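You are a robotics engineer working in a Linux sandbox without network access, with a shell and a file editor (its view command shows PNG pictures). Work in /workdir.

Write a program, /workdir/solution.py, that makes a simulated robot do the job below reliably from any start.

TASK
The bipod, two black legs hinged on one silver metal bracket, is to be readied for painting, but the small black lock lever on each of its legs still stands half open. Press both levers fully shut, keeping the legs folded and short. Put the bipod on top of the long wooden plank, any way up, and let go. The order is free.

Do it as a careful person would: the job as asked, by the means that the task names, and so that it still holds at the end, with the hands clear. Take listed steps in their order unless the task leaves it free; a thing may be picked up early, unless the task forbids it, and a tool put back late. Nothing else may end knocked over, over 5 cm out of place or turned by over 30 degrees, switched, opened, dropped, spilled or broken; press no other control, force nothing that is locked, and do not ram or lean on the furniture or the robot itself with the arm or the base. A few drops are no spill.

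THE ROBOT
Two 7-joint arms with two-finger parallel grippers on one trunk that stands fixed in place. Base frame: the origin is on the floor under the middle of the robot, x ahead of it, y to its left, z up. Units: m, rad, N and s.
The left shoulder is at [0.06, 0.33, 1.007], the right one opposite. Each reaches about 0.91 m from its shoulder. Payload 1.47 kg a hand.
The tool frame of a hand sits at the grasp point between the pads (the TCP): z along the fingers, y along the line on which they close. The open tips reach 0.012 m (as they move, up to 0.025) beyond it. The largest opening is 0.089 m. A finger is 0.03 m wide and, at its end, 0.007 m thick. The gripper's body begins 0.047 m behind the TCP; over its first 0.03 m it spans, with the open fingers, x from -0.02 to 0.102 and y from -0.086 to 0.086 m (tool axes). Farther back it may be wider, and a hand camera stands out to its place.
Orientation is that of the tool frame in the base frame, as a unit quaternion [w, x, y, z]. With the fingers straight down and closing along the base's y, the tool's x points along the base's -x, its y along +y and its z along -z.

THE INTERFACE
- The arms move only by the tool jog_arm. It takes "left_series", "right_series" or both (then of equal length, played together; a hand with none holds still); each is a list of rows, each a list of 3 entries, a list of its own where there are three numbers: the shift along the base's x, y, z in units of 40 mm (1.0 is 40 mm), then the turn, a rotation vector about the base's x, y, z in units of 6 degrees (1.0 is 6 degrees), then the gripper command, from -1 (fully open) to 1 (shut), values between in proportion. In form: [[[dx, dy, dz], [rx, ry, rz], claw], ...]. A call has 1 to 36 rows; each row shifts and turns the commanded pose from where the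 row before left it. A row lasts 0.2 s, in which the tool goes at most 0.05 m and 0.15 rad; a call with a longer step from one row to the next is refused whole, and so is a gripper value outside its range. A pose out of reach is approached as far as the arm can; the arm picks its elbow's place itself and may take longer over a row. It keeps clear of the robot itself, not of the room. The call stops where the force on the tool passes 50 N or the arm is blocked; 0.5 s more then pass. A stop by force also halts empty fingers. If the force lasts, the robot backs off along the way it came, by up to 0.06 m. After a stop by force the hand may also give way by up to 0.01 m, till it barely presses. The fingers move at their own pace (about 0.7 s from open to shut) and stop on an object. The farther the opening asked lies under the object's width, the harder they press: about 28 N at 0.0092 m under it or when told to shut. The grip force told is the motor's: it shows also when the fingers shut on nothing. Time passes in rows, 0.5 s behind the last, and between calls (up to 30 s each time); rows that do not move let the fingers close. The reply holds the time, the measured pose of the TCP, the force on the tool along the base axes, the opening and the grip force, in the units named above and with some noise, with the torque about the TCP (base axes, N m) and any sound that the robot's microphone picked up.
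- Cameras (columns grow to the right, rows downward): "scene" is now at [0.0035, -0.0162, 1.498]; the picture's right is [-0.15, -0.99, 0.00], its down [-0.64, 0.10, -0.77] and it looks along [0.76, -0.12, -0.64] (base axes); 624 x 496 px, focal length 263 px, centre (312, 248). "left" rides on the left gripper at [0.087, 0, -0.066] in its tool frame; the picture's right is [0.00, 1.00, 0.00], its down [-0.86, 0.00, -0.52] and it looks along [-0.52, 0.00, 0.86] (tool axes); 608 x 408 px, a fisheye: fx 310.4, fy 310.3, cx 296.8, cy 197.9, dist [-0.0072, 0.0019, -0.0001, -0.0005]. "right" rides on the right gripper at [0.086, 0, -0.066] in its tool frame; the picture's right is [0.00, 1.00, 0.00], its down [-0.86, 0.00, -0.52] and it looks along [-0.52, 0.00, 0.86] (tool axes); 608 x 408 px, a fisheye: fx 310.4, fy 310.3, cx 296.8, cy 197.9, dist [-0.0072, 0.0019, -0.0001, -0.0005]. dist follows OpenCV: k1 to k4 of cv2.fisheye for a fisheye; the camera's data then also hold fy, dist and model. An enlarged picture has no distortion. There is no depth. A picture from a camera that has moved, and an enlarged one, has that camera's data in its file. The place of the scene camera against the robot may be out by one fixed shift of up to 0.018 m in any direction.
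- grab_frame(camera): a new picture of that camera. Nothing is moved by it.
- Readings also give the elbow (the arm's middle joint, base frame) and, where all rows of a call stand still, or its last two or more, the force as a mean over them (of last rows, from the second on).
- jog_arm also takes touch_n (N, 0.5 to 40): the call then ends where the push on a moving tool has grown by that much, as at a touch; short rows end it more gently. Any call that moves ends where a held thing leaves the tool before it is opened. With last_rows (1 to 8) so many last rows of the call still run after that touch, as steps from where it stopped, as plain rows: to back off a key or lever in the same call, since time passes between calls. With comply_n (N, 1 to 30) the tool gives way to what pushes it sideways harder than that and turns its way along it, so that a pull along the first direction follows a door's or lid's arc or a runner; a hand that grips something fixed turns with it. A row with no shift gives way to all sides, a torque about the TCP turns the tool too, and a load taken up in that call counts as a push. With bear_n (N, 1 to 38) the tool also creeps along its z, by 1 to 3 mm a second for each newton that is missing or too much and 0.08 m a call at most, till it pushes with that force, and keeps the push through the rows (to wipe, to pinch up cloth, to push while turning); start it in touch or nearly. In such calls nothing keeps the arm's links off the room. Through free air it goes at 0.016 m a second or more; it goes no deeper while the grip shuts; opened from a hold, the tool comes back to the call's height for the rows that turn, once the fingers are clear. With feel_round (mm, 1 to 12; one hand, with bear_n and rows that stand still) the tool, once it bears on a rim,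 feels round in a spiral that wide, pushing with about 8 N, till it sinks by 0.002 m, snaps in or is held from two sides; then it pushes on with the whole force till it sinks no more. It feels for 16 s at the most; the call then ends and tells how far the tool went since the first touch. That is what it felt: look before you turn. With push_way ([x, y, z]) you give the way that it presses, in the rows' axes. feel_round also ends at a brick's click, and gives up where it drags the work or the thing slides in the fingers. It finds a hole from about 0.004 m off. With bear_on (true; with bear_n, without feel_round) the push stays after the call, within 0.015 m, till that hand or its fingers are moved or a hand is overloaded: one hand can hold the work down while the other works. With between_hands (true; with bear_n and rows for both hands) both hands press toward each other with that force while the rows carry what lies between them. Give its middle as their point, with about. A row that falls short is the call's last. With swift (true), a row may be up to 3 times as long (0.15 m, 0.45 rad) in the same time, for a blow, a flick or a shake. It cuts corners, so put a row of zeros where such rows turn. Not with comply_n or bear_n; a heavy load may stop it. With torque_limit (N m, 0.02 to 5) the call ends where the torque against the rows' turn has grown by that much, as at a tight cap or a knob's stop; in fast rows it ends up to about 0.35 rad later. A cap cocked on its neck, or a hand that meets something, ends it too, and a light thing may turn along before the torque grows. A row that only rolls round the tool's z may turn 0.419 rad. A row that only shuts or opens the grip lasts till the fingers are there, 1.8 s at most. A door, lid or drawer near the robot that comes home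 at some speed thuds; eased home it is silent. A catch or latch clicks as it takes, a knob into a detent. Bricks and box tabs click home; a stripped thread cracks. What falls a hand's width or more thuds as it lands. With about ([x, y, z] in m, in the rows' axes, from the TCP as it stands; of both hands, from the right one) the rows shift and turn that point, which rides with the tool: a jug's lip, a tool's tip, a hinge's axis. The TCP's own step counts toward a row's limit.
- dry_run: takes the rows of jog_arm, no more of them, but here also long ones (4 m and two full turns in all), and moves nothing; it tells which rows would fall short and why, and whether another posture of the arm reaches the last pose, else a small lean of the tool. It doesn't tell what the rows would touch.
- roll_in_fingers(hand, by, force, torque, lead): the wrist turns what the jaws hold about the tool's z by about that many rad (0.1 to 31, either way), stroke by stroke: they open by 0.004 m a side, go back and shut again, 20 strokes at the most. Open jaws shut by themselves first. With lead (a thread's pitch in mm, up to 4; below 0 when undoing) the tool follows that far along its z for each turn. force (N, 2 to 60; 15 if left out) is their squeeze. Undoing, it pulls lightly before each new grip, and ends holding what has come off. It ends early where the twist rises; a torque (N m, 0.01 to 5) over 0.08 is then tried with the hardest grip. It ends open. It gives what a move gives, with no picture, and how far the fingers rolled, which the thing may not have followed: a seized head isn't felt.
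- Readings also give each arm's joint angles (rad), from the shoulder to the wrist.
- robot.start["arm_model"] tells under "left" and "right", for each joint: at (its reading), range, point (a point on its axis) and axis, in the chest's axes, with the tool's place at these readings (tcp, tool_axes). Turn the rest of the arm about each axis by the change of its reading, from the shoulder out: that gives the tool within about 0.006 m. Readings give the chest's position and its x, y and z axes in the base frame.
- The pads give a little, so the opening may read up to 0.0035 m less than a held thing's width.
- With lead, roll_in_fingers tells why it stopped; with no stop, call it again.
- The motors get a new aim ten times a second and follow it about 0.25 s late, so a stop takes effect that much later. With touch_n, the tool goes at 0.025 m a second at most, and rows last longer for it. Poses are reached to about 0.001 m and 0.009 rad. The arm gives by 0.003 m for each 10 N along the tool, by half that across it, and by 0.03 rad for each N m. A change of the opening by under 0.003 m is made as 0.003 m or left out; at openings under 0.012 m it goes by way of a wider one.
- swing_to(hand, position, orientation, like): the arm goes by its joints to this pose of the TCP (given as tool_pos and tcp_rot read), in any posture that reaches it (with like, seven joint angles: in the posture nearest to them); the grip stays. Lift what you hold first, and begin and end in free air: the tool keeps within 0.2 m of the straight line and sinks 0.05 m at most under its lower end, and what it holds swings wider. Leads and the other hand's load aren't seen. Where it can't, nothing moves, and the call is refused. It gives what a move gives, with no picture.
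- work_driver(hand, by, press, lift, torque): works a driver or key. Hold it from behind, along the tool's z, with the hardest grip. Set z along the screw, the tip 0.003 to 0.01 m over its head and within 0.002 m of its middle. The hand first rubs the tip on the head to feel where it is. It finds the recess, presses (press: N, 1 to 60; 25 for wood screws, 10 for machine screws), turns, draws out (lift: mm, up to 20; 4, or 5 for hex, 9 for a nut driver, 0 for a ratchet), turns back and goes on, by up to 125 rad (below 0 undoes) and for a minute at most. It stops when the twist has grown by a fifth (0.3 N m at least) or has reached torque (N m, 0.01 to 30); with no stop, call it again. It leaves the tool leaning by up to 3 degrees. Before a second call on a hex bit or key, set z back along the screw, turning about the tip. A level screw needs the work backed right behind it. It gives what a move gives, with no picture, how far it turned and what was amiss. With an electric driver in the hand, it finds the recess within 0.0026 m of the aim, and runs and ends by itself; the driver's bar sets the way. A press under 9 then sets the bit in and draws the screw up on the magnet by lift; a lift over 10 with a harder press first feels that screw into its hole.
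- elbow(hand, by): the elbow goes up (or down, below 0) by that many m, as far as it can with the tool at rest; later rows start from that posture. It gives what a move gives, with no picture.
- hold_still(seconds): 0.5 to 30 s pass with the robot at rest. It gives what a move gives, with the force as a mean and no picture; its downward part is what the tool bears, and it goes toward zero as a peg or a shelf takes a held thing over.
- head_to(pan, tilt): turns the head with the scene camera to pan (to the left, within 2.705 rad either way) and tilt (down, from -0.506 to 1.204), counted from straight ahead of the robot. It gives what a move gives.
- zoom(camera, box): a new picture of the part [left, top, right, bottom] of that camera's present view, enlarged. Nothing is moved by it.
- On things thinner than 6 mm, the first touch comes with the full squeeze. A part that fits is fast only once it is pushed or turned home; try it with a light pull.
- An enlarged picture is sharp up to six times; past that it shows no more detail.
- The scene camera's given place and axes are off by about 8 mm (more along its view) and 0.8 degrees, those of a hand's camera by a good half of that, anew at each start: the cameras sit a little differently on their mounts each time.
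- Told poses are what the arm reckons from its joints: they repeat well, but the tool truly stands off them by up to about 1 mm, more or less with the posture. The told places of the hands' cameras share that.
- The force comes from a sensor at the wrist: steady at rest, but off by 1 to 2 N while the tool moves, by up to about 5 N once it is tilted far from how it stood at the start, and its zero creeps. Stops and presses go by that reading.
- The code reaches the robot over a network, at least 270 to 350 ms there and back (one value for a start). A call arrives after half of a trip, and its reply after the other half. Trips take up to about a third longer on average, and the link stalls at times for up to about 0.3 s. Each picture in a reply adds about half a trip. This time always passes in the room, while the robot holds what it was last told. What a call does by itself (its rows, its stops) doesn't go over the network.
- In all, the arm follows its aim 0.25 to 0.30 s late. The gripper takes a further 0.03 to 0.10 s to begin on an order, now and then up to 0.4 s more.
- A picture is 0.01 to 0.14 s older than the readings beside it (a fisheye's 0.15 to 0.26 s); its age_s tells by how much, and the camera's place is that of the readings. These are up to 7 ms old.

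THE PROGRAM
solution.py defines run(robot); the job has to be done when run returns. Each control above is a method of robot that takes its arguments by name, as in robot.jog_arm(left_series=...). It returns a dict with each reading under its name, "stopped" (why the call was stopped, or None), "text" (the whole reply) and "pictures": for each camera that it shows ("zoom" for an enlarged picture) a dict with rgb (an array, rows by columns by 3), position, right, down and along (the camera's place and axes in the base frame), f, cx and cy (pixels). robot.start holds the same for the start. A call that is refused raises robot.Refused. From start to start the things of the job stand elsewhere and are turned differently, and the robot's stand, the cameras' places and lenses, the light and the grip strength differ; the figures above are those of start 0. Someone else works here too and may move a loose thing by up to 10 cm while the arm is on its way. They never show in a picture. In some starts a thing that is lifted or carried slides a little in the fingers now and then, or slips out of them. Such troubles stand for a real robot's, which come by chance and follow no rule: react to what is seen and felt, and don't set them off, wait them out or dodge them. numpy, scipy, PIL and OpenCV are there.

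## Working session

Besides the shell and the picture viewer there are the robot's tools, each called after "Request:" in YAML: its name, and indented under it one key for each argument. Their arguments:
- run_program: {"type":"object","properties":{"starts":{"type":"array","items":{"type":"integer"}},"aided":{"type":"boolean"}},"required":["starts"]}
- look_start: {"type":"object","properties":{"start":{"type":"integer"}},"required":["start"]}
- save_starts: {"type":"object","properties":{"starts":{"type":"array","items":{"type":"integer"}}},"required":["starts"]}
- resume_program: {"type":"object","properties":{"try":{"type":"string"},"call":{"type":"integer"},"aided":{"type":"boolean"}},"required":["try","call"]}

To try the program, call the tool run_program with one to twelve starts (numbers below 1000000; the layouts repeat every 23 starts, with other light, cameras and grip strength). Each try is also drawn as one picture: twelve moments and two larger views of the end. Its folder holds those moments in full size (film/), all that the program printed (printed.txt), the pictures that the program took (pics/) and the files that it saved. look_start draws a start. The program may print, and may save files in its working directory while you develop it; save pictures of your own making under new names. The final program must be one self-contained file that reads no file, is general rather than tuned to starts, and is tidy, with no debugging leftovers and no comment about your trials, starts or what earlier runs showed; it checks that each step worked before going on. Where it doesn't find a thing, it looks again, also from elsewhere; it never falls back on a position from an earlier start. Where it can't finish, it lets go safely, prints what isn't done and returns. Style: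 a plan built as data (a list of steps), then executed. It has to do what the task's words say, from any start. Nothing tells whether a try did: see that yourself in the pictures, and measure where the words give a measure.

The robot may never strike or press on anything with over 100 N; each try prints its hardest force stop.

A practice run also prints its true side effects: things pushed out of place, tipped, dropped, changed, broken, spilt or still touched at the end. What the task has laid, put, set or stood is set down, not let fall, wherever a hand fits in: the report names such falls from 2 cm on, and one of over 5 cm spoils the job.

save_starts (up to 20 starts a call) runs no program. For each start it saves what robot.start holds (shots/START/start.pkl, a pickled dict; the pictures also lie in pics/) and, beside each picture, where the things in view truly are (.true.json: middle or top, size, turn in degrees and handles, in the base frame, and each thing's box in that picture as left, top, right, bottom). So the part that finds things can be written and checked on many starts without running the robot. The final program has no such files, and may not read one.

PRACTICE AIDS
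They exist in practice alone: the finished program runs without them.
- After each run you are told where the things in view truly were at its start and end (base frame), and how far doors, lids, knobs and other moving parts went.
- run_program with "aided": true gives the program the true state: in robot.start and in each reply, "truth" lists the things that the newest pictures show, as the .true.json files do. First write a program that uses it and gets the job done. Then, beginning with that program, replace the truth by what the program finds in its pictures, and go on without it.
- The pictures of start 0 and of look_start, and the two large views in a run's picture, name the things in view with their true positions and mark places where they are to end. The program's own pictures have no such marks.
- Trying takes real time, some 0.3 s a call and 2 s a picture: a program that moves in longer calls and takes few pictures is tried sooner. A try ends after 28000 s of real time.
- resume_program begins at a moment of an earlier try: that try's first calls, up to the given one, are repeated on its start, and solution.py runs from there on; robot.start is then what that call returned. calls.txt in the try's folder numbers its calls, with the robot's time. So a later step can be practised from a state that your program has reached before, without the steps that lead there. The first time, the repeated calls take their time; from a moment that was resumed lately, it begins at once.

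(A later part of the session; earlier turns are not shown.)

Request:
run_program:
  starts: [12,13,14,15,16,17]
  aided: false

```text
start 12: the program ran to its end; ended at 127 s after 73 calls; force stops 0; side effects: none; picture: runs/021_start12/film.png
truly, at the start (base frame, m): left leg lock lever middle [0.697, 0.39, 0.825], turned to 45.0 degrees (shut 0.0, open 80.0); right leg lock lever middle [0.676, 0.355, 0.833], turned to 45.0 degrees (shut 0.0, open 80.0); bipod middle [0.782, 0.326, 0.82], turned -24.0 degrees; length of timber middle [0.695, -0.288, 0.819], turned -77.0 degrees; right swivel foot middle [0.636, 0.375, 0.815], turned to 26.5 degrees (shut -32.0, open 32.0); left swivel foot middle [0.651, 0.399, 0.813], turned to -7.7 degrees (shut -32.0, open 32.0); right inner leg tube middle [0.704, 0.346, 0.816], slid to -0.0 (shut 0.0, open 0.085); right bipod leg middle [0.713, 0.343, 0.817], turned to -0.1 degrees (shut 0.0, open 90.0); left inner leg tube middle [0.719, 0.368, 0.814], slid to -0.0 (shut 0.0, open 0.085); left bipod leg middle [0.727, 0.365, 0.814], turned to -0.1 degrees (shut 0.0, open 90.0)
truly, at the end (base frame, m): left leg lock lever middle [0.691, -0.183, 0.861], turned to -0.0 degrees (shut 0.0, open 80.0); right leg lock lever middle [0.654, -0.187, 0.866], turned to -0.0 degrees (shut 0.0, open 80.0); bipod middle [0.695, -0.289, 0.859], turned -77.0 degrees; length of timber middle [0.695, -0.288, 0.819], turned -77.0 degrees
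truly, parts that move: left leg lock lever turns from 0 (shut) to 80 (open) degrees: 45 at the start, -0 to 45 on the way, -0 at the end; right leg lock lever turns from 0 (shut) to 80 (open) degrees: 45 at the start, -0 to 45 on the way, -0 at the end; right swivel foot turns from -32 (shut) to 32 (open) degrees: 26.5 at the start, 16.5 to 26.5 on the way, 16.5 at the end; left swivel foot turns from -32 (shut) to 32 (open) degrees: -7.7 at the start, -17.7 to -7.7 on the way, -17.6 at the end; right inner leg tube slides from 0 (shut) to 85 (open) mm: -0 at the start, -0 to -0 on the way, -0 at the end; right bipod leg turns from 0 (shut) to 90 (open) degrees: -0.1 at the start, -3 to -0 on the way, -3 at the end; left inner leg tube slides from 0 (shut) to 85 (open) mm: -0 at the start, -0 to -0 on the way, 0 at the end; left bipod leg turns from 0 (shut) to 90 (open) degrees: -0.1 at the start, -3 to -0.1 on the way, -3 at the end
Step: gauge the hand cameras
Step: find the plank
Step: find the bipod
Step: shut the left lever
Step: shut the right lever
Step: lay the bipod on the plank
Step: find the plank
Step: find the bipod
Step: take the hands away
Done: both levers are shut and the bipod lies on the plank.

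start 13: the program ran to its end; ended at 110 s after 69 calls; force stops 0; side effects: none; picture: runs/021_start13/film.png
truly, at the start (base frame, m): left leg lock lever middle [0.736, 0.14, 0.825], turned to 45.0 degrees (shut 0.0, open 80.0); right leg lock lever middle [0.74, 0.099, 0.833], turned to 45.0 degrees (shut 0.0, open 80.0); bipod middle [0.843, 0.138, 0.82], turned 12.0 degrees; length of timber middle [0.685, -0.034, 0.819], turned 5.0 degrees; left swivel foot middle [0.694, 0.121, 0.813], turned to -7.7 degrees (shut -32.0, open 32.0); right swivel foot middle [0.695, 0.092, 0.815], turned to 26.5 degrees (shut -32.0, open 32.0); left inner leg tube middle [0.767, 0.135, 0.814], slid to -0.0 (shut 0.0, open 0.085); right inner leg tube middle [0.768, 0.109, 0.816], slid to -0.0 (shut 0.0, open 0.085)
truly, at the end (base frame, m): left leg lock lever middle [0.628, -0.019, 0.861], turned to 0.0 degrees (shut 0.0, open 80.0); right leg lock lever middle [0.627, -0.056, 0.866], turned to -0.0 degrees (shut 0.0, open 80.0); bipod middle [0.734, -0.031, 0.859], turned 5.0 degrees; length of timber middle [0.685, -0.034, 0.819], turned 5.0 degrees; vice screw bar middle [0.36, 0.92, 0.846], turned to 0.0 degrees (shut 0.0, open 200.0); vice jaw middle [0.449, 0.92, 0.864], slid to 0.0 (shut 0.0, open 0.08)
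truly, parts that move: left leg lock lever turns from 0 (shut) to 80 (open) degrees: 45 at the start, 0 to 45 on the way, 0 at the end; right leg lock lever turns from 0 (shut) to 80 (open) degrees: 45 at the start, -0 to 45 on the way, -0 at the end; left swivel foot turns from -32 (shut) to 32 (open) degrees: -7.7 at the start, -11.2 to -7.7 on the way, -11.2 at the end; right swivel foot turns from -32 (shut) to 32 (open) degrees: 26.5 at the start, 19.1 to 26.5 on the way, 19.1 at the end; left inner leg tube slides from 0 (shut) to 85 (open) mm: -0 at the start, -0 to -0 on the way, -0 at the end; right inner leg tube slides from 0 (shut) to 85 (open) mm: -0 at the start, -0 to -0 on the way, 0 at the end; vice screw bar turns from 0 (shut) to 200 (open) degrees: 0 at the start, 0 to 0 on the way, 0 at the end; vice jaw slides from 0 (shut) to 80 (open) mm: 0 at the start, 0 to 0 on the way, 0 at the end
Step: gauge the hand cameras
Step: find the plank
Step: find the bipod
Step: shut the left lever
Step: shut the right lever
Step: lay the bipod on the plank
Step: find the plank
Step: find the bipod
Step: take the hands away
Done: both levers are shut and the bipod lies on the plank.

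start 14: the program ran to its end; ended at 163 s after 89 calls; force stops 0; side effects: none; picture: runs/021_start14/film.png
truly, at the start (base frame, m): left leg lock lever middle [0.748, 0.042, 0.825], turned to 45.0 degrees (shut 0.0, open 80.0); right leg lock lever middle [0.781, 0.018, 0.833], turned to 45.0 degrees (shut 0.0, open 80.0); bipod middle [0.821, 0.12, 0.82], turned 60.0 degrees; length of timber middle [0.582, -0.191, 0.819], turned 116.0 degrees; left swivel foot middle [0.734, -0.002, 0.813], turned to -7.7 degrees (shut -32.0, open 32.0); right swivel foot middle [0.756, -0.02, 0.815], turned to 26.5 degrees (shut -32.0, open 32.0)
truly, at the end (base frame, m): left leg lock lever middle [0.579, -0.134, 0.862], turned to 0.0 degrees (shut 0.0, open 80.0); right leg lock lever middle [0.544, -0.147, 0.867], turned to -0.0 degrees (shut 0.0, open 80.0); bipod middle [0.607, -0.237, 0.859], turned -64.0 degrees; length of timber middle [0.582, -0.191, 0.819], turned 116.0 degrees
truly, parts that move: left leg lock lever turns from 0 (shut) to 80 (open) degrees: 45 at the start, 0 to 45 on the way, 0 at the end; right leg lock lever turns from 0 (shut) to 80 (open) degrees: 45 at the start, -0 to 45 on the way, -0 at the end; left swivel foot turns from -32 (shut) to 32 (open) degrees: -7.7 at the start, -9.7 to -7.3 on the way, -9.5 at the end; right swivel foot turns from -32 (shut) to 32 (open) degrees: 26.5 at the start, 24.4 to 26.5 on the way, 24.5 at the end; vice screw bar turns from 0 (shut) to 200 (open) degrees: 0 at the start, 0 to 0 on the way, 0 at the end; right inner leg tube slides from 0 (shut) to 85 (open) mm: -0 at the start, -0 to -0 on the way, -0 at the end; left inner leg tube slides from 0 (shut) to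 85 (open) mm: -0 at the start, -0 to -0 on the way, 0 at the end; left bipod leg turns from 0 (shut) to 90 (open) degrees: -0.1 at the start, -3 to -0.1 on the way, -3 at the end
Step: gauge the hand cameras
Step: find the plank
Step: find the bipod
Step: bring the levers within reach
Step: find the bipod
Step: shut the left lever
Step: shut the right lever
Step: lay the bipod on the plank
Step: find the plank
Step: find the bipod
Step: take the hands away
Done: both levers are shut and the bipod lies on the plank.

start 15: the program ran to its end; ended at 189 s after 96 calls; force stops 0; side effects: none; picture: runs/021_start15/film.png
truly, at the start (base frame, m): left leg lock lever middle [0.761, -0.043, 0.825], turned to 45.0 degrees (shut 0.0, open 80.0); right leg lock lever middle [0.798, -0.026, 0.833], turned to 45.0 degrees (shut 0.0, open 80.0); bipod middle [0.727, 0.058, 0.82], turned 121.0 degrees; length of timber middle [0.638, -0.347, 0.819], turned 92.0 degrees
truly, at the end (base frame, m): left leg lock lever middle [0.619, -0.41, 0.861], turned to -0.0 degrees (shut 0.0, open 80.0); right leg lock lever middle [0.656, -0.414, 0.866], turned to -0.0 degrees (shut 0.0, open 80.0); bipod middle [0.637, -0.306, 0.859], turned 91.0 degrees; length of timber middle [0.638, -0.347, 0.819], turned 92.0 degrees; left swivel foot middle [0.628, -0.455, 0.851], turned to -20.3 degrees (shut -32.0, open 32.0); vice screw bar middle [0.36, 0.87, 0.846], turned to 0.0 degrees (shut 0.0, open 200.0); vice jaw middle [0.448, 0.87, 0.864], slid to 0.0 (shut 0.0, open 0.08); right ball joint middle [0.654, -0.456, 0.854], turned to 13.5 degrees (shut -30.0, open 30.0); right swivel foot middle [0.655, -0.46, 0.853], turned to 15.8 degrees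 (shut -32.0, open 32.0); left inner leg tube middle [0.628, -0.381, 0.852], slid to 0.0 (shut 0.0, open 0.085); left bipod leg middle [0.627, -0.373, 0.852], turned to -3.0 degrees (shut 0.0, open 90.0); right inner leg tube middle [0.651, -0.385, 0.854], slid to 0.0 (shut 0.0, open 0.085); right bipod leg middle [0.651, -0.376, 0.855], turned to -2.9 degrees (shut 0.0, open 90.0); silver pivot screw middle [0.624, -0.302, 0.854], turned to 1620.0 degrees (shut 0.0, open 1720.0)
truly, parts that move: left leg lock lever turns from 0 (shut) to 80 (open) degrees: 45 at the start, -0 to 45 on the way, -0 at the end; right leg lock lever turns from 0 (shut) to 80 (open) degrees: 45 at the start, -0 to 45 on the way, -0 at the end; silver pivot screw turns from 0 (shut) to 1720 (open) degrees: 1620 at the start, 1620 to 1620 on the way, 1620 at the end; vice jaw slides from 0 (shut) to 80 (open) mm: 0 at the start, 0 to 0 on the way, 0 at the end; vice screw bar turns from 0 (shut) to 200 (open) degrees: 0 at the start, 0 to 0 on the way, 0 at the end; drill trigger slides from 0 (shut) to 9 (open) mm: -0 at the start, -0 to -0 on the way, -0 at the end; direction switch slides from 0 (shut) to 8 (open) mm: 0 at the start, 0 to 0 on the way, 0 at the end; lock-on button slides from 0 (shut) to 3 (open) mm: -0 at the start, -0 to -0 on the way, -0 at the end
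Step: gauge the hand cameras
Step: find the plank
Step: find the bipod
Step: bring the levers within reach
Step: find the bipod
Step: shut the left lever
Step: shut the right lever
Step: lay the bipod on the plank
Step: find the plank
Step: find the bipod
Step: take the hands away
Done: both levers are shut and the bipod lies on the plank.

start 16: the program ran to its end; ended at 194 s after 104 calls; force stops 0; side effects: none; picture: runs/021_start16/film.png
truly, at the start (base frame, m): left leg lock lever middle [0.704, 0.231, 0.825], turned to 45.0 degrees (shut 0.0, open 80.0); right leg lock lever middle [0.668, 0.212, 0.833], turned to 45.0 degrees (shut 0.0, open 80.0); bipod middle [0.742, 0.131, 0.82], turned -56.0 degrees; length of timber middle [0.554, -0.217, 0.819], turned -92.0 degrees; right swivel foot middle [0.644, 0.251, 0.815], turned to 26.5 degrees (shut -32.0, open 32.0); left swivel foot middle [0.67, 0.263, 0.813], turned to -7.7 degrees (shut -32.0, open 32.0)
truly, at the end (base frame, m): left leg lock lever middle [0.579, -0.161, 0.862], turned to -0.0 degrees (shut 0.0, open 80.0); right leg lock lever middle [0.543, -0.156, 0.867], turned to -0.0 degrees (shut 0.0, open 80.0); bipod middle [0.556, -0.265, 0.859], turned -92.0 degrees; length of timber middle [0.554, -0.217, 0.819], turned -92.0 degrees; gold pivot screw middle [0.537, -0.264, 0.853], turned to -0.0 degrees (shut 0.0, open 1720.0); silver screw point middle [0.556, -0.269, 0.857], slid to 0.0063 (shut 0.0, open 0.007); gold screw point middle [0.55, -0.264, 0.856], slid to -0.0 (shut 0.0, open 0.007); silver pivot screw middle [0.569, -0.269, 0.854], turned to 1620.0 degrees (shut 0.0, open 1720.0)
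truly, parts that move: left leg lock lever turns from 0 (shut) to 80 (open) degrees: 45 at the start, -0 to 45 on the way, -0 at the end; right leg lock lever turns from 0 (shut) to 80 (open) degrees: 45 at the start, -0 to 45 on the way, -0 at the end; right swivel foot turns from -32 (shut) to 32 (open) degrees: 26.5 at the start, 22.5 to 26.5 on the way, 22.5 at the end; left swivel foot turns from -32 (shut) to 32 (open) degrees: -7.7 at the start, -11 to -7.7 on the way, -10.8 at the end; vice screw bar turns from 0 (shut) to 200 (open) degrees: 0 at the start, 0 to 0 on the way, 0 at the end; vice jaw slides from 0 (shut) to 80 (open) mm: 0 at the start, 0 to 0 on the way, 0 at the end; lock-on button slides from 0 (shut) to 3 (open) mm: -0 at the start, -0 to -0 on the way, -0 at the end; right inner leg tube slides from 0 (shut) to 85 (open) mm: -0 at the start, -0 to -0 on the way, -0 at the end
Step: gauge the hand cameras
Step: find the plank
Step: find the bipod
Step: shut the left lever
Step: shut the right lever
Step: lay the bipod on the plank
Step: find the plank
Step: find the bipod
Step: lay the bipod on the plank
Setback: the bipod no longer lies as it did
Step: find the plank
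Step: find the bipod
Step: lay the bipod on the plank
Setback: the bipod no longer lies as it did
Step: find the plank
Step: find the bipod
Step: take the hands away
Done: both levers are shut and the bipod lies on the plank.

start 17: the program ran to its end; ended at 146 s after 87 calls; force stops 0; side effects: none; picture: runs/021_start17/film.png
truly, at the start (base frame, m): left leg lock lever middle [0.786, 0.184, 0.825], turned to 45.0 degrees (shut 0.0, open 80.0); right leg lock lever middle [0.826, 0.177, 0.833], turned to 45.0 degrees (shut 0.0, open 80.0); bipod middle [0.814, 0.286, 0.82], turned 88.0 degrees; length of timber middle [0.599, 0.067, 0.819], turned 51.0 degrees
truly, at the end (base frame, m): left leg lock lever middle [0.652, 0.096, 0.861], turned to -0.0 degrees (shut 0.0, open 80.0); right leg lock lever middle [0.627, 0.123, 0.867], turned to -0.0 degrees (shut 0.0, open 80.0); bipod middle [0.57, 0.029, 0.859], turned -130.0 degrees; length of timber middle [0.599, 0.067, 0.819], turned 51.0 degrees
truly, parts that move: left leg lock lever turns from 0 (shut) to 80 (open) degrees: 45 at the start, -0 to 45 on the way, -0 at the end; right leg lock lever turns from 0 (shut) to 80 (open) degrees: 45 at the start, -0 to 45 on the way, -0 at the end; left swivel foot turns from -32 (shut) to 32 (open) degrees: -7.7 at the start, -11.7 to -7 on the way, -11.7 at the end; right swivel foot turns from -32 (shut) to 32 (open) degrees: 26.5 at the start, 10.3 to 26.5 on the way, 10.6 at the end; left inner leg tube slides from 0 (shut) to 85 (open) mm: -0 at the start, -0 to 0.1 on the way, 0 at the end; left bipod leg turns from 0 (shut) to 90 (open) degrees: -0.1 at the start, -3 to -0.1 on the way, -3 at the end; right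 inner leg tube slides from 0 (shut) to 85 (open) mm: -0 at the start, -0 to -0 on the way, 0 at the end; right bipod leg turns from 0 (shut) to 90 (open) degrees: -0.1 at the start, -3 to -0.1 on the way, -3 at the end
Step: gauge the hand cameras
Step: find the plank
Step: find the bipod
Step: bring the levers within reach
Step: find the bipod
Step: shut the left lever
Step: shut the right lever
Step: lay the bipod on the plank
Step: find the plank
Step: find the bipod
Step: take the hands away
Done: both levers are shut and the bipod lies on the plank.
```

```bash
cd /workdir && ls && cat build.sh && wc -l dev/*.py && ls runs | tail -20 && cat runs/021_start16/printed.txt
```

```text
build.sh
cache
dev
keep
log.sh
mont.py
pics
runs
shots
solution.py
start0
summ.py
#!/bin/sh
cd /workdir; cat dev/a_vision.py dev/b_motion.py > dev/sol.py
if [ "$1" = final ]; then cp dev/sol.py solution.py; else cat dev/sol.py dev/c_debug.py $1 > solution.py; fi
python3 -c "import ast;ast.parse(open('solution.py').read())"; wc -l dev/sol.py
   554 dev/a_vision.py
   502 dev/a_vision_v1.py
   534 dev/a_vision_v2.py
   654 dev/b_motion.py
   579 dev/b_motion_v1.py
   644 dev/b_motion_v2.py
    39 dev/ba.py
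   110 dev/c_debug.py
    36 dev/corpus.py
    21 dev/e1.py
    38 dev/e2.py
    27 dev/e3.py
    44 dev/e4.py
     7 dev/ed.py
    15 dev/evalset.py
    19 dev/ffit.py
    30 dev/ffit2.py
    20 dev/fing.py
     8 dev/io_.py
    19 dev/k1.py
   104 dev/lib.py
    16 dev/loc.py
    86 dev/mfit.py
    16 dev/mkset.py
    16 dev/mkset2.py
    10 dev/mont.py
    26 dev/sect.py
    10 dev/show.py
  1208 dev/sol.py
    27 dev/t_cal.py
    11 dev/t_chroma.py
    12 dev/t_fing.py
    19 dev/t_lev.py
    17 dev/t_lev2.py
    41 dev/t_lin.py
    43 dev/t_mc.py
    11 dev/t_near.py
    35 dev/t_ov.py
    22 dev/t_plan.py
    14 dev/t_pu.py
    21 dev/t_pu2.py
    32 dev/t_reach.py
    11 dev/t_show2.py
    19 dev/t_study.py
    38 dev/t_study2.py
    18 dev/t_tell.py
    18 dev/t_tell2.py
    15 dev/t_tint.py
    20 dev/t_up.py
    10 dev/t_up2.py
    29 dev/t_var.py
    71 dev/vis.py
    10 dev/x.py
    36 dev/x_drop.py
    29 dev/x_move.py
    68 dev/x_rake.py
    50 dev/x_tumble.py
    21 dev/x_under.py
  6160 total
018_start102
018_start103
018_start98
018_start99
019_start115
019_start119
019_start123
019_start125
020_start115
020_start120
020_start122
020_start123
020_start124
020_start126
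021_start12
021_start13
021_start14
021_start15
021_start16
021_start17
Step: gauge the hand cameras
Step: find the plank
Step: find the bipod
Step: shut the left lever
Step: shut the right lever
Step: lay the bipod on the plank
Step: find the plank
Step: find the bipod
Step: lay the bipod on the plank
Setback: the bipod no longer lies as it did
Step: find the plank
Step: find the bipod
Step: lay the bipod on the plank
Setback: the bipod no longer lies as it did
Step: find the plank
Step: find the bipod
Step: take the hands away
Done: both levers are shut and the bipod lies on the plank.
```

```bash
cd /workdir && sed -n 1,330p solution.py
```

```text
"""Shuts both lock levers of the bipod, then lays the bipod on the long plank.

The things are found by fitting their outlines to the camera pictures. PLAN, at the end, lists the steps: each
has a goal that is checked against what was last seen, and an action that is taken while the goal does not hold.
"""
from collections import Counter, namedtuple
from functools import partial
from itertools import product

import cv2
import numpy as np
from scipy import ndimage
from scipy.spatial.transform import Rotation

BENCH = 0.80                              # height of the bench top
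PLANK_SIZE = np.array([0.38, 0.089, 0.038])
PLANK_TOP = BENCH + PLANK_SIZE[2]
CAMERA = np.array([0.0865, 0.0, -0.066])  # hand camera, in the tool frame
CAMERA_TILT = 0.543                       # between its view and the fingers
WIDE_OPEN = 0.0888
FINGER_TIP = 0.025                        # beyond the TCP, with the fingers nearly shut
FINGER_HALF_WIDTH = 0.015
FINGER_THICKNESS = {0.025: 0.007, 0.013: 0.0135, 0: 0.014, -0.013: 0.02, -0.026: 0.024}   # by the tool's z
WRIST = 0.247                             # behind the TCP
CRUISE = 0.925                            # TCP height that clears what lies on the bench
BLACK = 0.62                              # the level from which a cue counts as black


class Setback(Exception):
    """A step did not go as meant."""


# ---------------------------------------------------------------- geometry

def frame(place=(0, 0, 0), turn=(0, 0, 0)):
    pose = np.eye(4)
    pose[:3, :3] = cv2.Rodrigues(np.array(turn, float))[0]
    pose[:3, 3] = place
    return pose


def apply(pose, points):
    return np.asarray(points, float) @ pose[:3, :3].T + pose[:3, 3]


def raised(pose, height):
    return frame((0, 0, height)) @ pose


def wrap(angle):
    return (angle + np.pi) % (2 * np.pi) - np.pi


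def level_way(yaw):
    return np.array([np.cos(yaw), np.sin(yaw), 0.0])


def heading(pose):
    return np.arctan2(pose[1, 0], pose[0, 0])


def upright(pose):
    return pose[2, 2] > 0.985


def apart(one, other):
    return np.linalg.norm((one - other)[:3, 3])


def askew(one, other):
    return Rotation.from_matrix(one[:3, :3].T @ other[:3, :3]).magnitude()


def tool_pose(place, yaw, lean=0.0):
    """Fingers down, camera toward yaw; lean swings the fingertips toward yaw too."""
    return frame(place, (0, 0, yaw)) @ frame(turn=(0, -lean, 0)) @ np.diag([1.0, -1, -1, 1])


def tool_angles(pose):
    return np.array([np.arctan2(pose[0, 1], -pose[1, 1]), np.arctan2(pose[2, 0], -pose[2, 2])])


def between(start, goal, count):
    """Tool poses from start to goal; the camera never swings past the robot's side of the hand."""
    shares = np.arange(1, count + 1)[:, None] / count
    first, last = (np.r_[pose[:3, 3], tool_angles(pose)] for pose in (start, goal))
    return [tool_pose(row[:3], *row[3:]) for row in first + shares * (last - first)]


def fingertip_pose(edge, yaw, lean):
    """The tool pose that puts the lowest edge of the fingertips at this place."""
    return tool_pose(edge, yaw, lean) @ frame((FINGER_HALF_WIDTH, 0, -FINGER_TIP))


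def backed_off(pose):
    """The tool drawn back along its fingers, clear of the work."""
    return pose @ frame((0, 0, max(CRUISE - pose[2, 3], 0.07) / pose[2, 2]))


# ---------------------------------------------------------------- shapes (given in mm)

# Convex parts: crisp ones have exact outlines, rough ones only the thing's colour,
# and blank ones tell nothing but hide what lies behind them.
Shape = namedtuple("Shape", "crisp rough blank")


def box(xs, ys, zs):
    return np.array(list(product(xs, ys, zs))) / 1000


def prism(xs, section):
    return np.array([(x, y, z) for x in xs for y, z in section]) / 1000


def ball(centre, radius):
    ways = np.array([way for way in product((-1, 0, 1), repeat=3) if any(way)], float)
    return (centre + radius * ways / np.linalg.norm(ways, axis=1, keepdims=True)) / 1000


def mirrored(parts):
    return parts + [part * (1, -1, 1) for part in parts]


# The bipod's frame lies in its middle: x runs from the feet to the bracket, and z is up
# while it rests on the bracket's base.
TUBES = [
    prism((5, -94), [(-7.4, -5.5), (-4.5, 8.1), (3.7, 6.5), (5.9, 1.4), (2.7, -5.7), (-2.3, -8.4)]),
    prism((-94.5, -121.6), [(-10, -5.9), (-6.1, 11.4), (4.7, 9.9), (8.7, 3.4), (6.3, -6.5), (-2.8, -10.3)]),
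    prism((-122, -140), [(-6.2, -4.3), (-3.7, 7), (2.9, 5.6), (4.8, 1.6), (2.1, -4.8)]),
]
BRACKET = prism((42, 92), [(-16, -15), (16, -15), (26.5, 25), (-26, 25)])
BALANCE = (0.03, 0, 0)                    # about where its weight acts

# pivot, axis: what the leg unfolds about; lever: its parts, half open, about the hinge; press: the
# fingertip's place on the shut lever; view: the sideways step from which the lever's state shows
# best; mismatch: the least (mm2) that an open lever differs there from a shut one.
Leg = namedtuple("Leg", "parts foot pivot axis hinge lever press view mismatch")
LEGS = {
    "left": Leg(
        parts=[apply(frame((0.0771, 0.012, 0.0002), (0, -0.021, -0.005)), part) for part in TUBES],
        foot=(-76.6, 12.3, -2),
        pivot=np.array([0.077, 0.012, 0]), axis=np.array([0, 0.967, -0.254]),
        hinge=(-0.0315, 0.0243, 0.0074),
        lever=[prism((-12.8, 12.8), [(-7, 11.4), (3.4, 2.9), (4.8, -0.2), (3.8, -2.3), (-0.6, -4.7), (-4.2, -0.6)])],
        press=(-0.0315, 0.0158, 0.0105),
        view=-0.085, mismatch=11),
    "right": Leg(
        parts=[*(apply(frame((0.0723, -0.0123, 0.0001), (0, 0.01, 0.017)), part * (1, -1, 1)) for part in TUBES),
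               prism((-22, -45), [(-6.6, 8.5), (-6.6, 19.9), (-10.2, 18.4), (-10.3, 11)]),
               prism((-23.2, -47.7), [(-24.4, 1.1), (-22.8, 4.3), (-20.1, -5.5), (-22.8, -7.1)])],
        foot=(-80.8, -14.3, 0),
        pivot=np.array([0.0725, -0.012, 0]), axis=np.array([0, 0.967, 0.254]),
        hinge=(-0.0356, -0.0116, 0.0151),
        lever=[prism((-12.8, 12.8), [(1.2, 3.5), (-1.9, 5.7), (-7.1, 6), (-8, 2.7), (-1.9, -0.9), (0, 0)]),
               prism((-12.8, 12.8), [(-6.5, 6), (-8.8, 5.4), (-12.7, 3.9), (-13, 1.9), (-8, 2.6)])],
        press=(-0.0356, -0.0248, 0.0115),
        view=0.055, mismatch=50),
}
BULK = np.vstack([BRACKET, *(part for leg in LEGS.values() for part in [*leg.parts, ball(leg.foot, 13)])])
ON_AXIS = {"legs": (0.013, 0, 0), "collars": (-0.033, 0, 0), "bracket": (0.067, 0, 0)}
FOLDED = (0, 0)                           # the angles of the two legs
SPREADS = [(0.13, -0.05), (-0.05, 0.13), (0.25, -0.05), (-0.05, 0.25)]


def lever_parts(name, shut):
    hinge = frame(LEGS[name].hinge, (np.pi / 4 * shut, 0, 0))
    return [apply(hinge, part) for part in LEGS[name].lever]


def bipod_shape(levers, spread=FOLDED):
    """levers: for each leg, whether its lever is shut, or None where that is in doubt."""
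    shape = Shape([], [], [BRACKET])
    for (name, leg), angle in zip(LEGS.items(), spread):
        swung = partial(apply, frame(leg.pivot, angle * leg.axis) @ frame(-leg.pivot))
        shape.crisp.extend(map(swung, leg.parts))
        shape.rough.append(swung(ball(leg.foot, 12)))
        shape.blank.append(swung(ball(leg.foot, 18)))
        if levers[name] is None:
            shape.blank.extend(map(swung, lever_parts(name, False) + lever_parts(name, True)))
        else:
            shape.crisp.extend(map(swung, lever_parts(name, levers[name])))
    return shape


def leg_shape(name):
    """One leg, whatever the state of the levers."""
    others = [part for other in LEGS if other != name for part in LEGS[other].parts]
    return Shape(LEGS[name].parts, [], others + bipod_shape(dict.fromkeys(LEGS)).blank)


def lowest_point(bipod):
    return apply(bipod, BULK)[:, 2].min()


def ground_of(bipod):
    return PLANK_TOP if lowest_point(bipod) > PLANK_TOP - 0.012 else BENCH


def standing(place, yaw, ground):
    """The bipod upright on this ground."""
    return frame((*place[:2], ground - lowest_point(np.eye(4))), (0, 0, yaw))


# The plank's frame lies in the middle of its top.
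PLANK = Shape([np.array(list(product((-0.5, 0.5), (-0.5, 0.5), (-1, 0)))) * PLANK_SIZE], [], [])

OPEN_FINGERS = Shape(
    mirrored([box((-14.1, 14.1), (46.5, 52.5), (-25, 11.3)),
              box((-13.7, 13.7), (44.2, 46.5), (-25, 9.8)),
              box((-8.8, 8.8), (46.5, 57.6), (-25, -0.6))]),
    [], mirrored([box((-20, 20), (42, 90), (-60, -24))]))


def gripper_parts(opening):
    """A generous hull of what the hand camera sees of its own hand."""
    inner = opening * 500 - 1
    tip = np.interp(opening, (0.045, 0.07, WIDE_OPEN), (26, 21, 14))
    finger = box((-16, 16), (inner, inner + 16), (-45, tip))
    link = np.vstack([box((-19, 19), (inner, inner + 20), (-50, tip - 36)),
                      box((-19, 19), (inner + 20, inner + 60), (-60, tip - 54))])
    return mirrored([finger, link]) + [box((-25, 25), (-90, 90), (-70, -45))]


# ---------------------------------------------------------------- seeing

def sample(image, pixels):
    pixels = pixels.astype(np.float32)
    return cv2.remap(image, pixels[..., 0], pixels[..., 1], cv2.INTER_LINEAR, borderValue=(np.nan,) * 3)


def paint(size, clouds):
    mask = np.zeros(size, np.uint8)
    for cloud in clouds:
        corners = np.round(np.clip(cloud, -2e4, 2e4) * 16).astype(np.int32)
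        cv2.fillConvexPoly(mask, cv2.convexHull(corners), 1, shift=4)
    return mask


def grown(mask, pixels):
    return cv2.dilate(mask, cv2.getStructuringElement(cv2.MORPH_ELLIPSE, (2 * pixels + 1,) * 2))


def fisheye_pixels(lens, x, y):
    """Where a fisheye picture shows the rays (x, y, 1)."""
    radius = np.hypot(x, y) + 1e-12
    angle = np.arctan(radius)
    scale = angle * np.polyval([*lens["dist"][::-1], 1], angle ** 2) / radius
    return np.stack([lens["cx"] + lens["f"] * x * scale, lens["cy"] + lens["fy"] * y * scale], -1)


class View:
    """A picture as a pinhole camera's, with cues: maps of how black, bluish black and wooden each pixel is.

    The legs are bluish black, which tells them from deep shadow. Where the robot may hide the scene, only
    wood counts.
    """

    def __init__(self, picture, correction=np.eye(4), hidden=()):
        self.picture = picture
        self.position = apply(correction, picture["position"])
        self.axes = np.array([picture[axis] for axis in ("right", "down", "along")]) @ correction[:3, :3].T
        rgb = cv2.GaussianBlur(picture["rgb"].astype(np.float32), (0, 0), 0.7)
        self.focal, self.centre = picture["f"], np.array([picture["cx"], picture["cy"]])
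        self.fisheye = picture.get("model") == "fisheye"
        if self.fisheye:
            self.focal, self.centre = 380.0, np.array([540.0, 320.0])
            y, x = (np.mgrid[:640, :1080] - self.centre[::-1, None, None]) / self.focal
            rgb = sample(rgb, fisheye_pixels(picture, x, y))
        self.size = rgb.shape[:2]
        covered = paint(self.size, [self.project(part) for part in hidden]) > 0
        seen = rgb[::4, ::4][np.isfinite(rgb[::4, ::4, 0]) & ~covered[::4, ::4]]
        bright = seen[seen[:, 2] >= np.percentile(seen[:, 2], 80)]
        self.rgb = rgb / np.median(bright, axis=0)
        red, green, blue = np.moveaxis(self.rgb, -1, 0)
        self.black = np.clip((0.68 - red) / 0.53, 0, 1)
        self.bluish = self.black * np.clip(0.8 + 4 * (blue - red) / (blue + red + 0.05), 0.6, 1.1)
        self.wood = np.clip(((green - blue) / (green + blue + 0.2) - 0.02) / 0.13, 0, 1)
        self.rgb[covered] = self.black[covered] = self.bluish[covered] = np.nan
        self.wood[covered & (self.wood < 0.9)] = np.nan

    def project(self, points):
        local = (points - self.position) @ self.axes.T
        return self.centre + self.focal * local[..., :2] / np.maximum(local[..., 2:], 1e-3)

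    def silhouette(self, parts, pose):
        return paint(self.size, [self.project(apply(pose, part)) for part in parts])

    def pixels_per_metre(self, point):
        return self.focal / max((point - self.position) @ self.axes[2], 0.05)

    def from_above(self, image, centre, cells, cell):
        """The image laid on the level plane through centre; columns run along x, rows along y."""
        rows, columns = np.mgrid[-cells:cells + 1, -cells:cells + 1] * cell
        return sample(image, self.project(centre + np.stack([columns, rows, 0 * rows], -1)))

    def box_around(self, points):
        """A square of the camera's own picture that holds these points, as far as it can."""
        pixels = self.project(points)
        if self.fisheye:
            pixels = fisheye_pixels(self.picture, *((pixels - self.centre) / self.focal).T)
        limit = np.array(self.picture["rgb"].shape[1::-1])
        half = np.clip(0.6 * np.ptp(pixels, axis=0).max(), 60, 180)
        middle = np.clip((pixels.min(axis=0) + pixels.max(axis=0)) / 2, half, limit - half)
        return [int(edge) for edge in (*(middle - half), *(middle + half))]


def search(view, cue, shape, rest, extent, cell, count):
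    """The likeliest poses of a shape that is shifted (within extent) and turned from rest."""
    centre = rest[:3, 3]
    attitude = frame(-centre) @ rest
    half = int(np.abs(np.vstack(shape.crisp + shape.rough)).max() / cell * 1.1) + 12
    cells = int(extent / cell)
    evidence = np.nan_to_num(2 * view.from_above(getattr(view, cue), centre, cells + half, cell) - 1)
    slant = (centre - view.position)[:2] / (view.position[2] - centre[2])
    yaws = np.radians(np.arange(0, 360, 6))

    def stamp(parts, yaw):
        turned = [apply(frame(turn=(0, 0, yaw)) @ attitude, part) for part in parts]
        return paint((2 * half + 1,) * 2, [(p[:, :2] + p[:, 2:] * slant) / cell + half for p in turned])

    scores = []
    for yaw in yaws:
        inside = stamp(shape.crisp + shape.rough, yaw)
        whole = inside | stamp(shape.blank, yaw)
        around = grown(whole, 5) - whole
        pattern = (inside / inside.sum() - around / around.sum()).astype(np.float32)
        scores.append(cv2.matchTemplate(evidence, pattern, cv2.TM_CCORR))
    rows, columns = np.mgrid[-cells:cells + 1, -cells:cells + 1] * cell
    scores = np.array(scores) - 0.02 * np.hypot(rows, columns) / extent
    poses = []
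```

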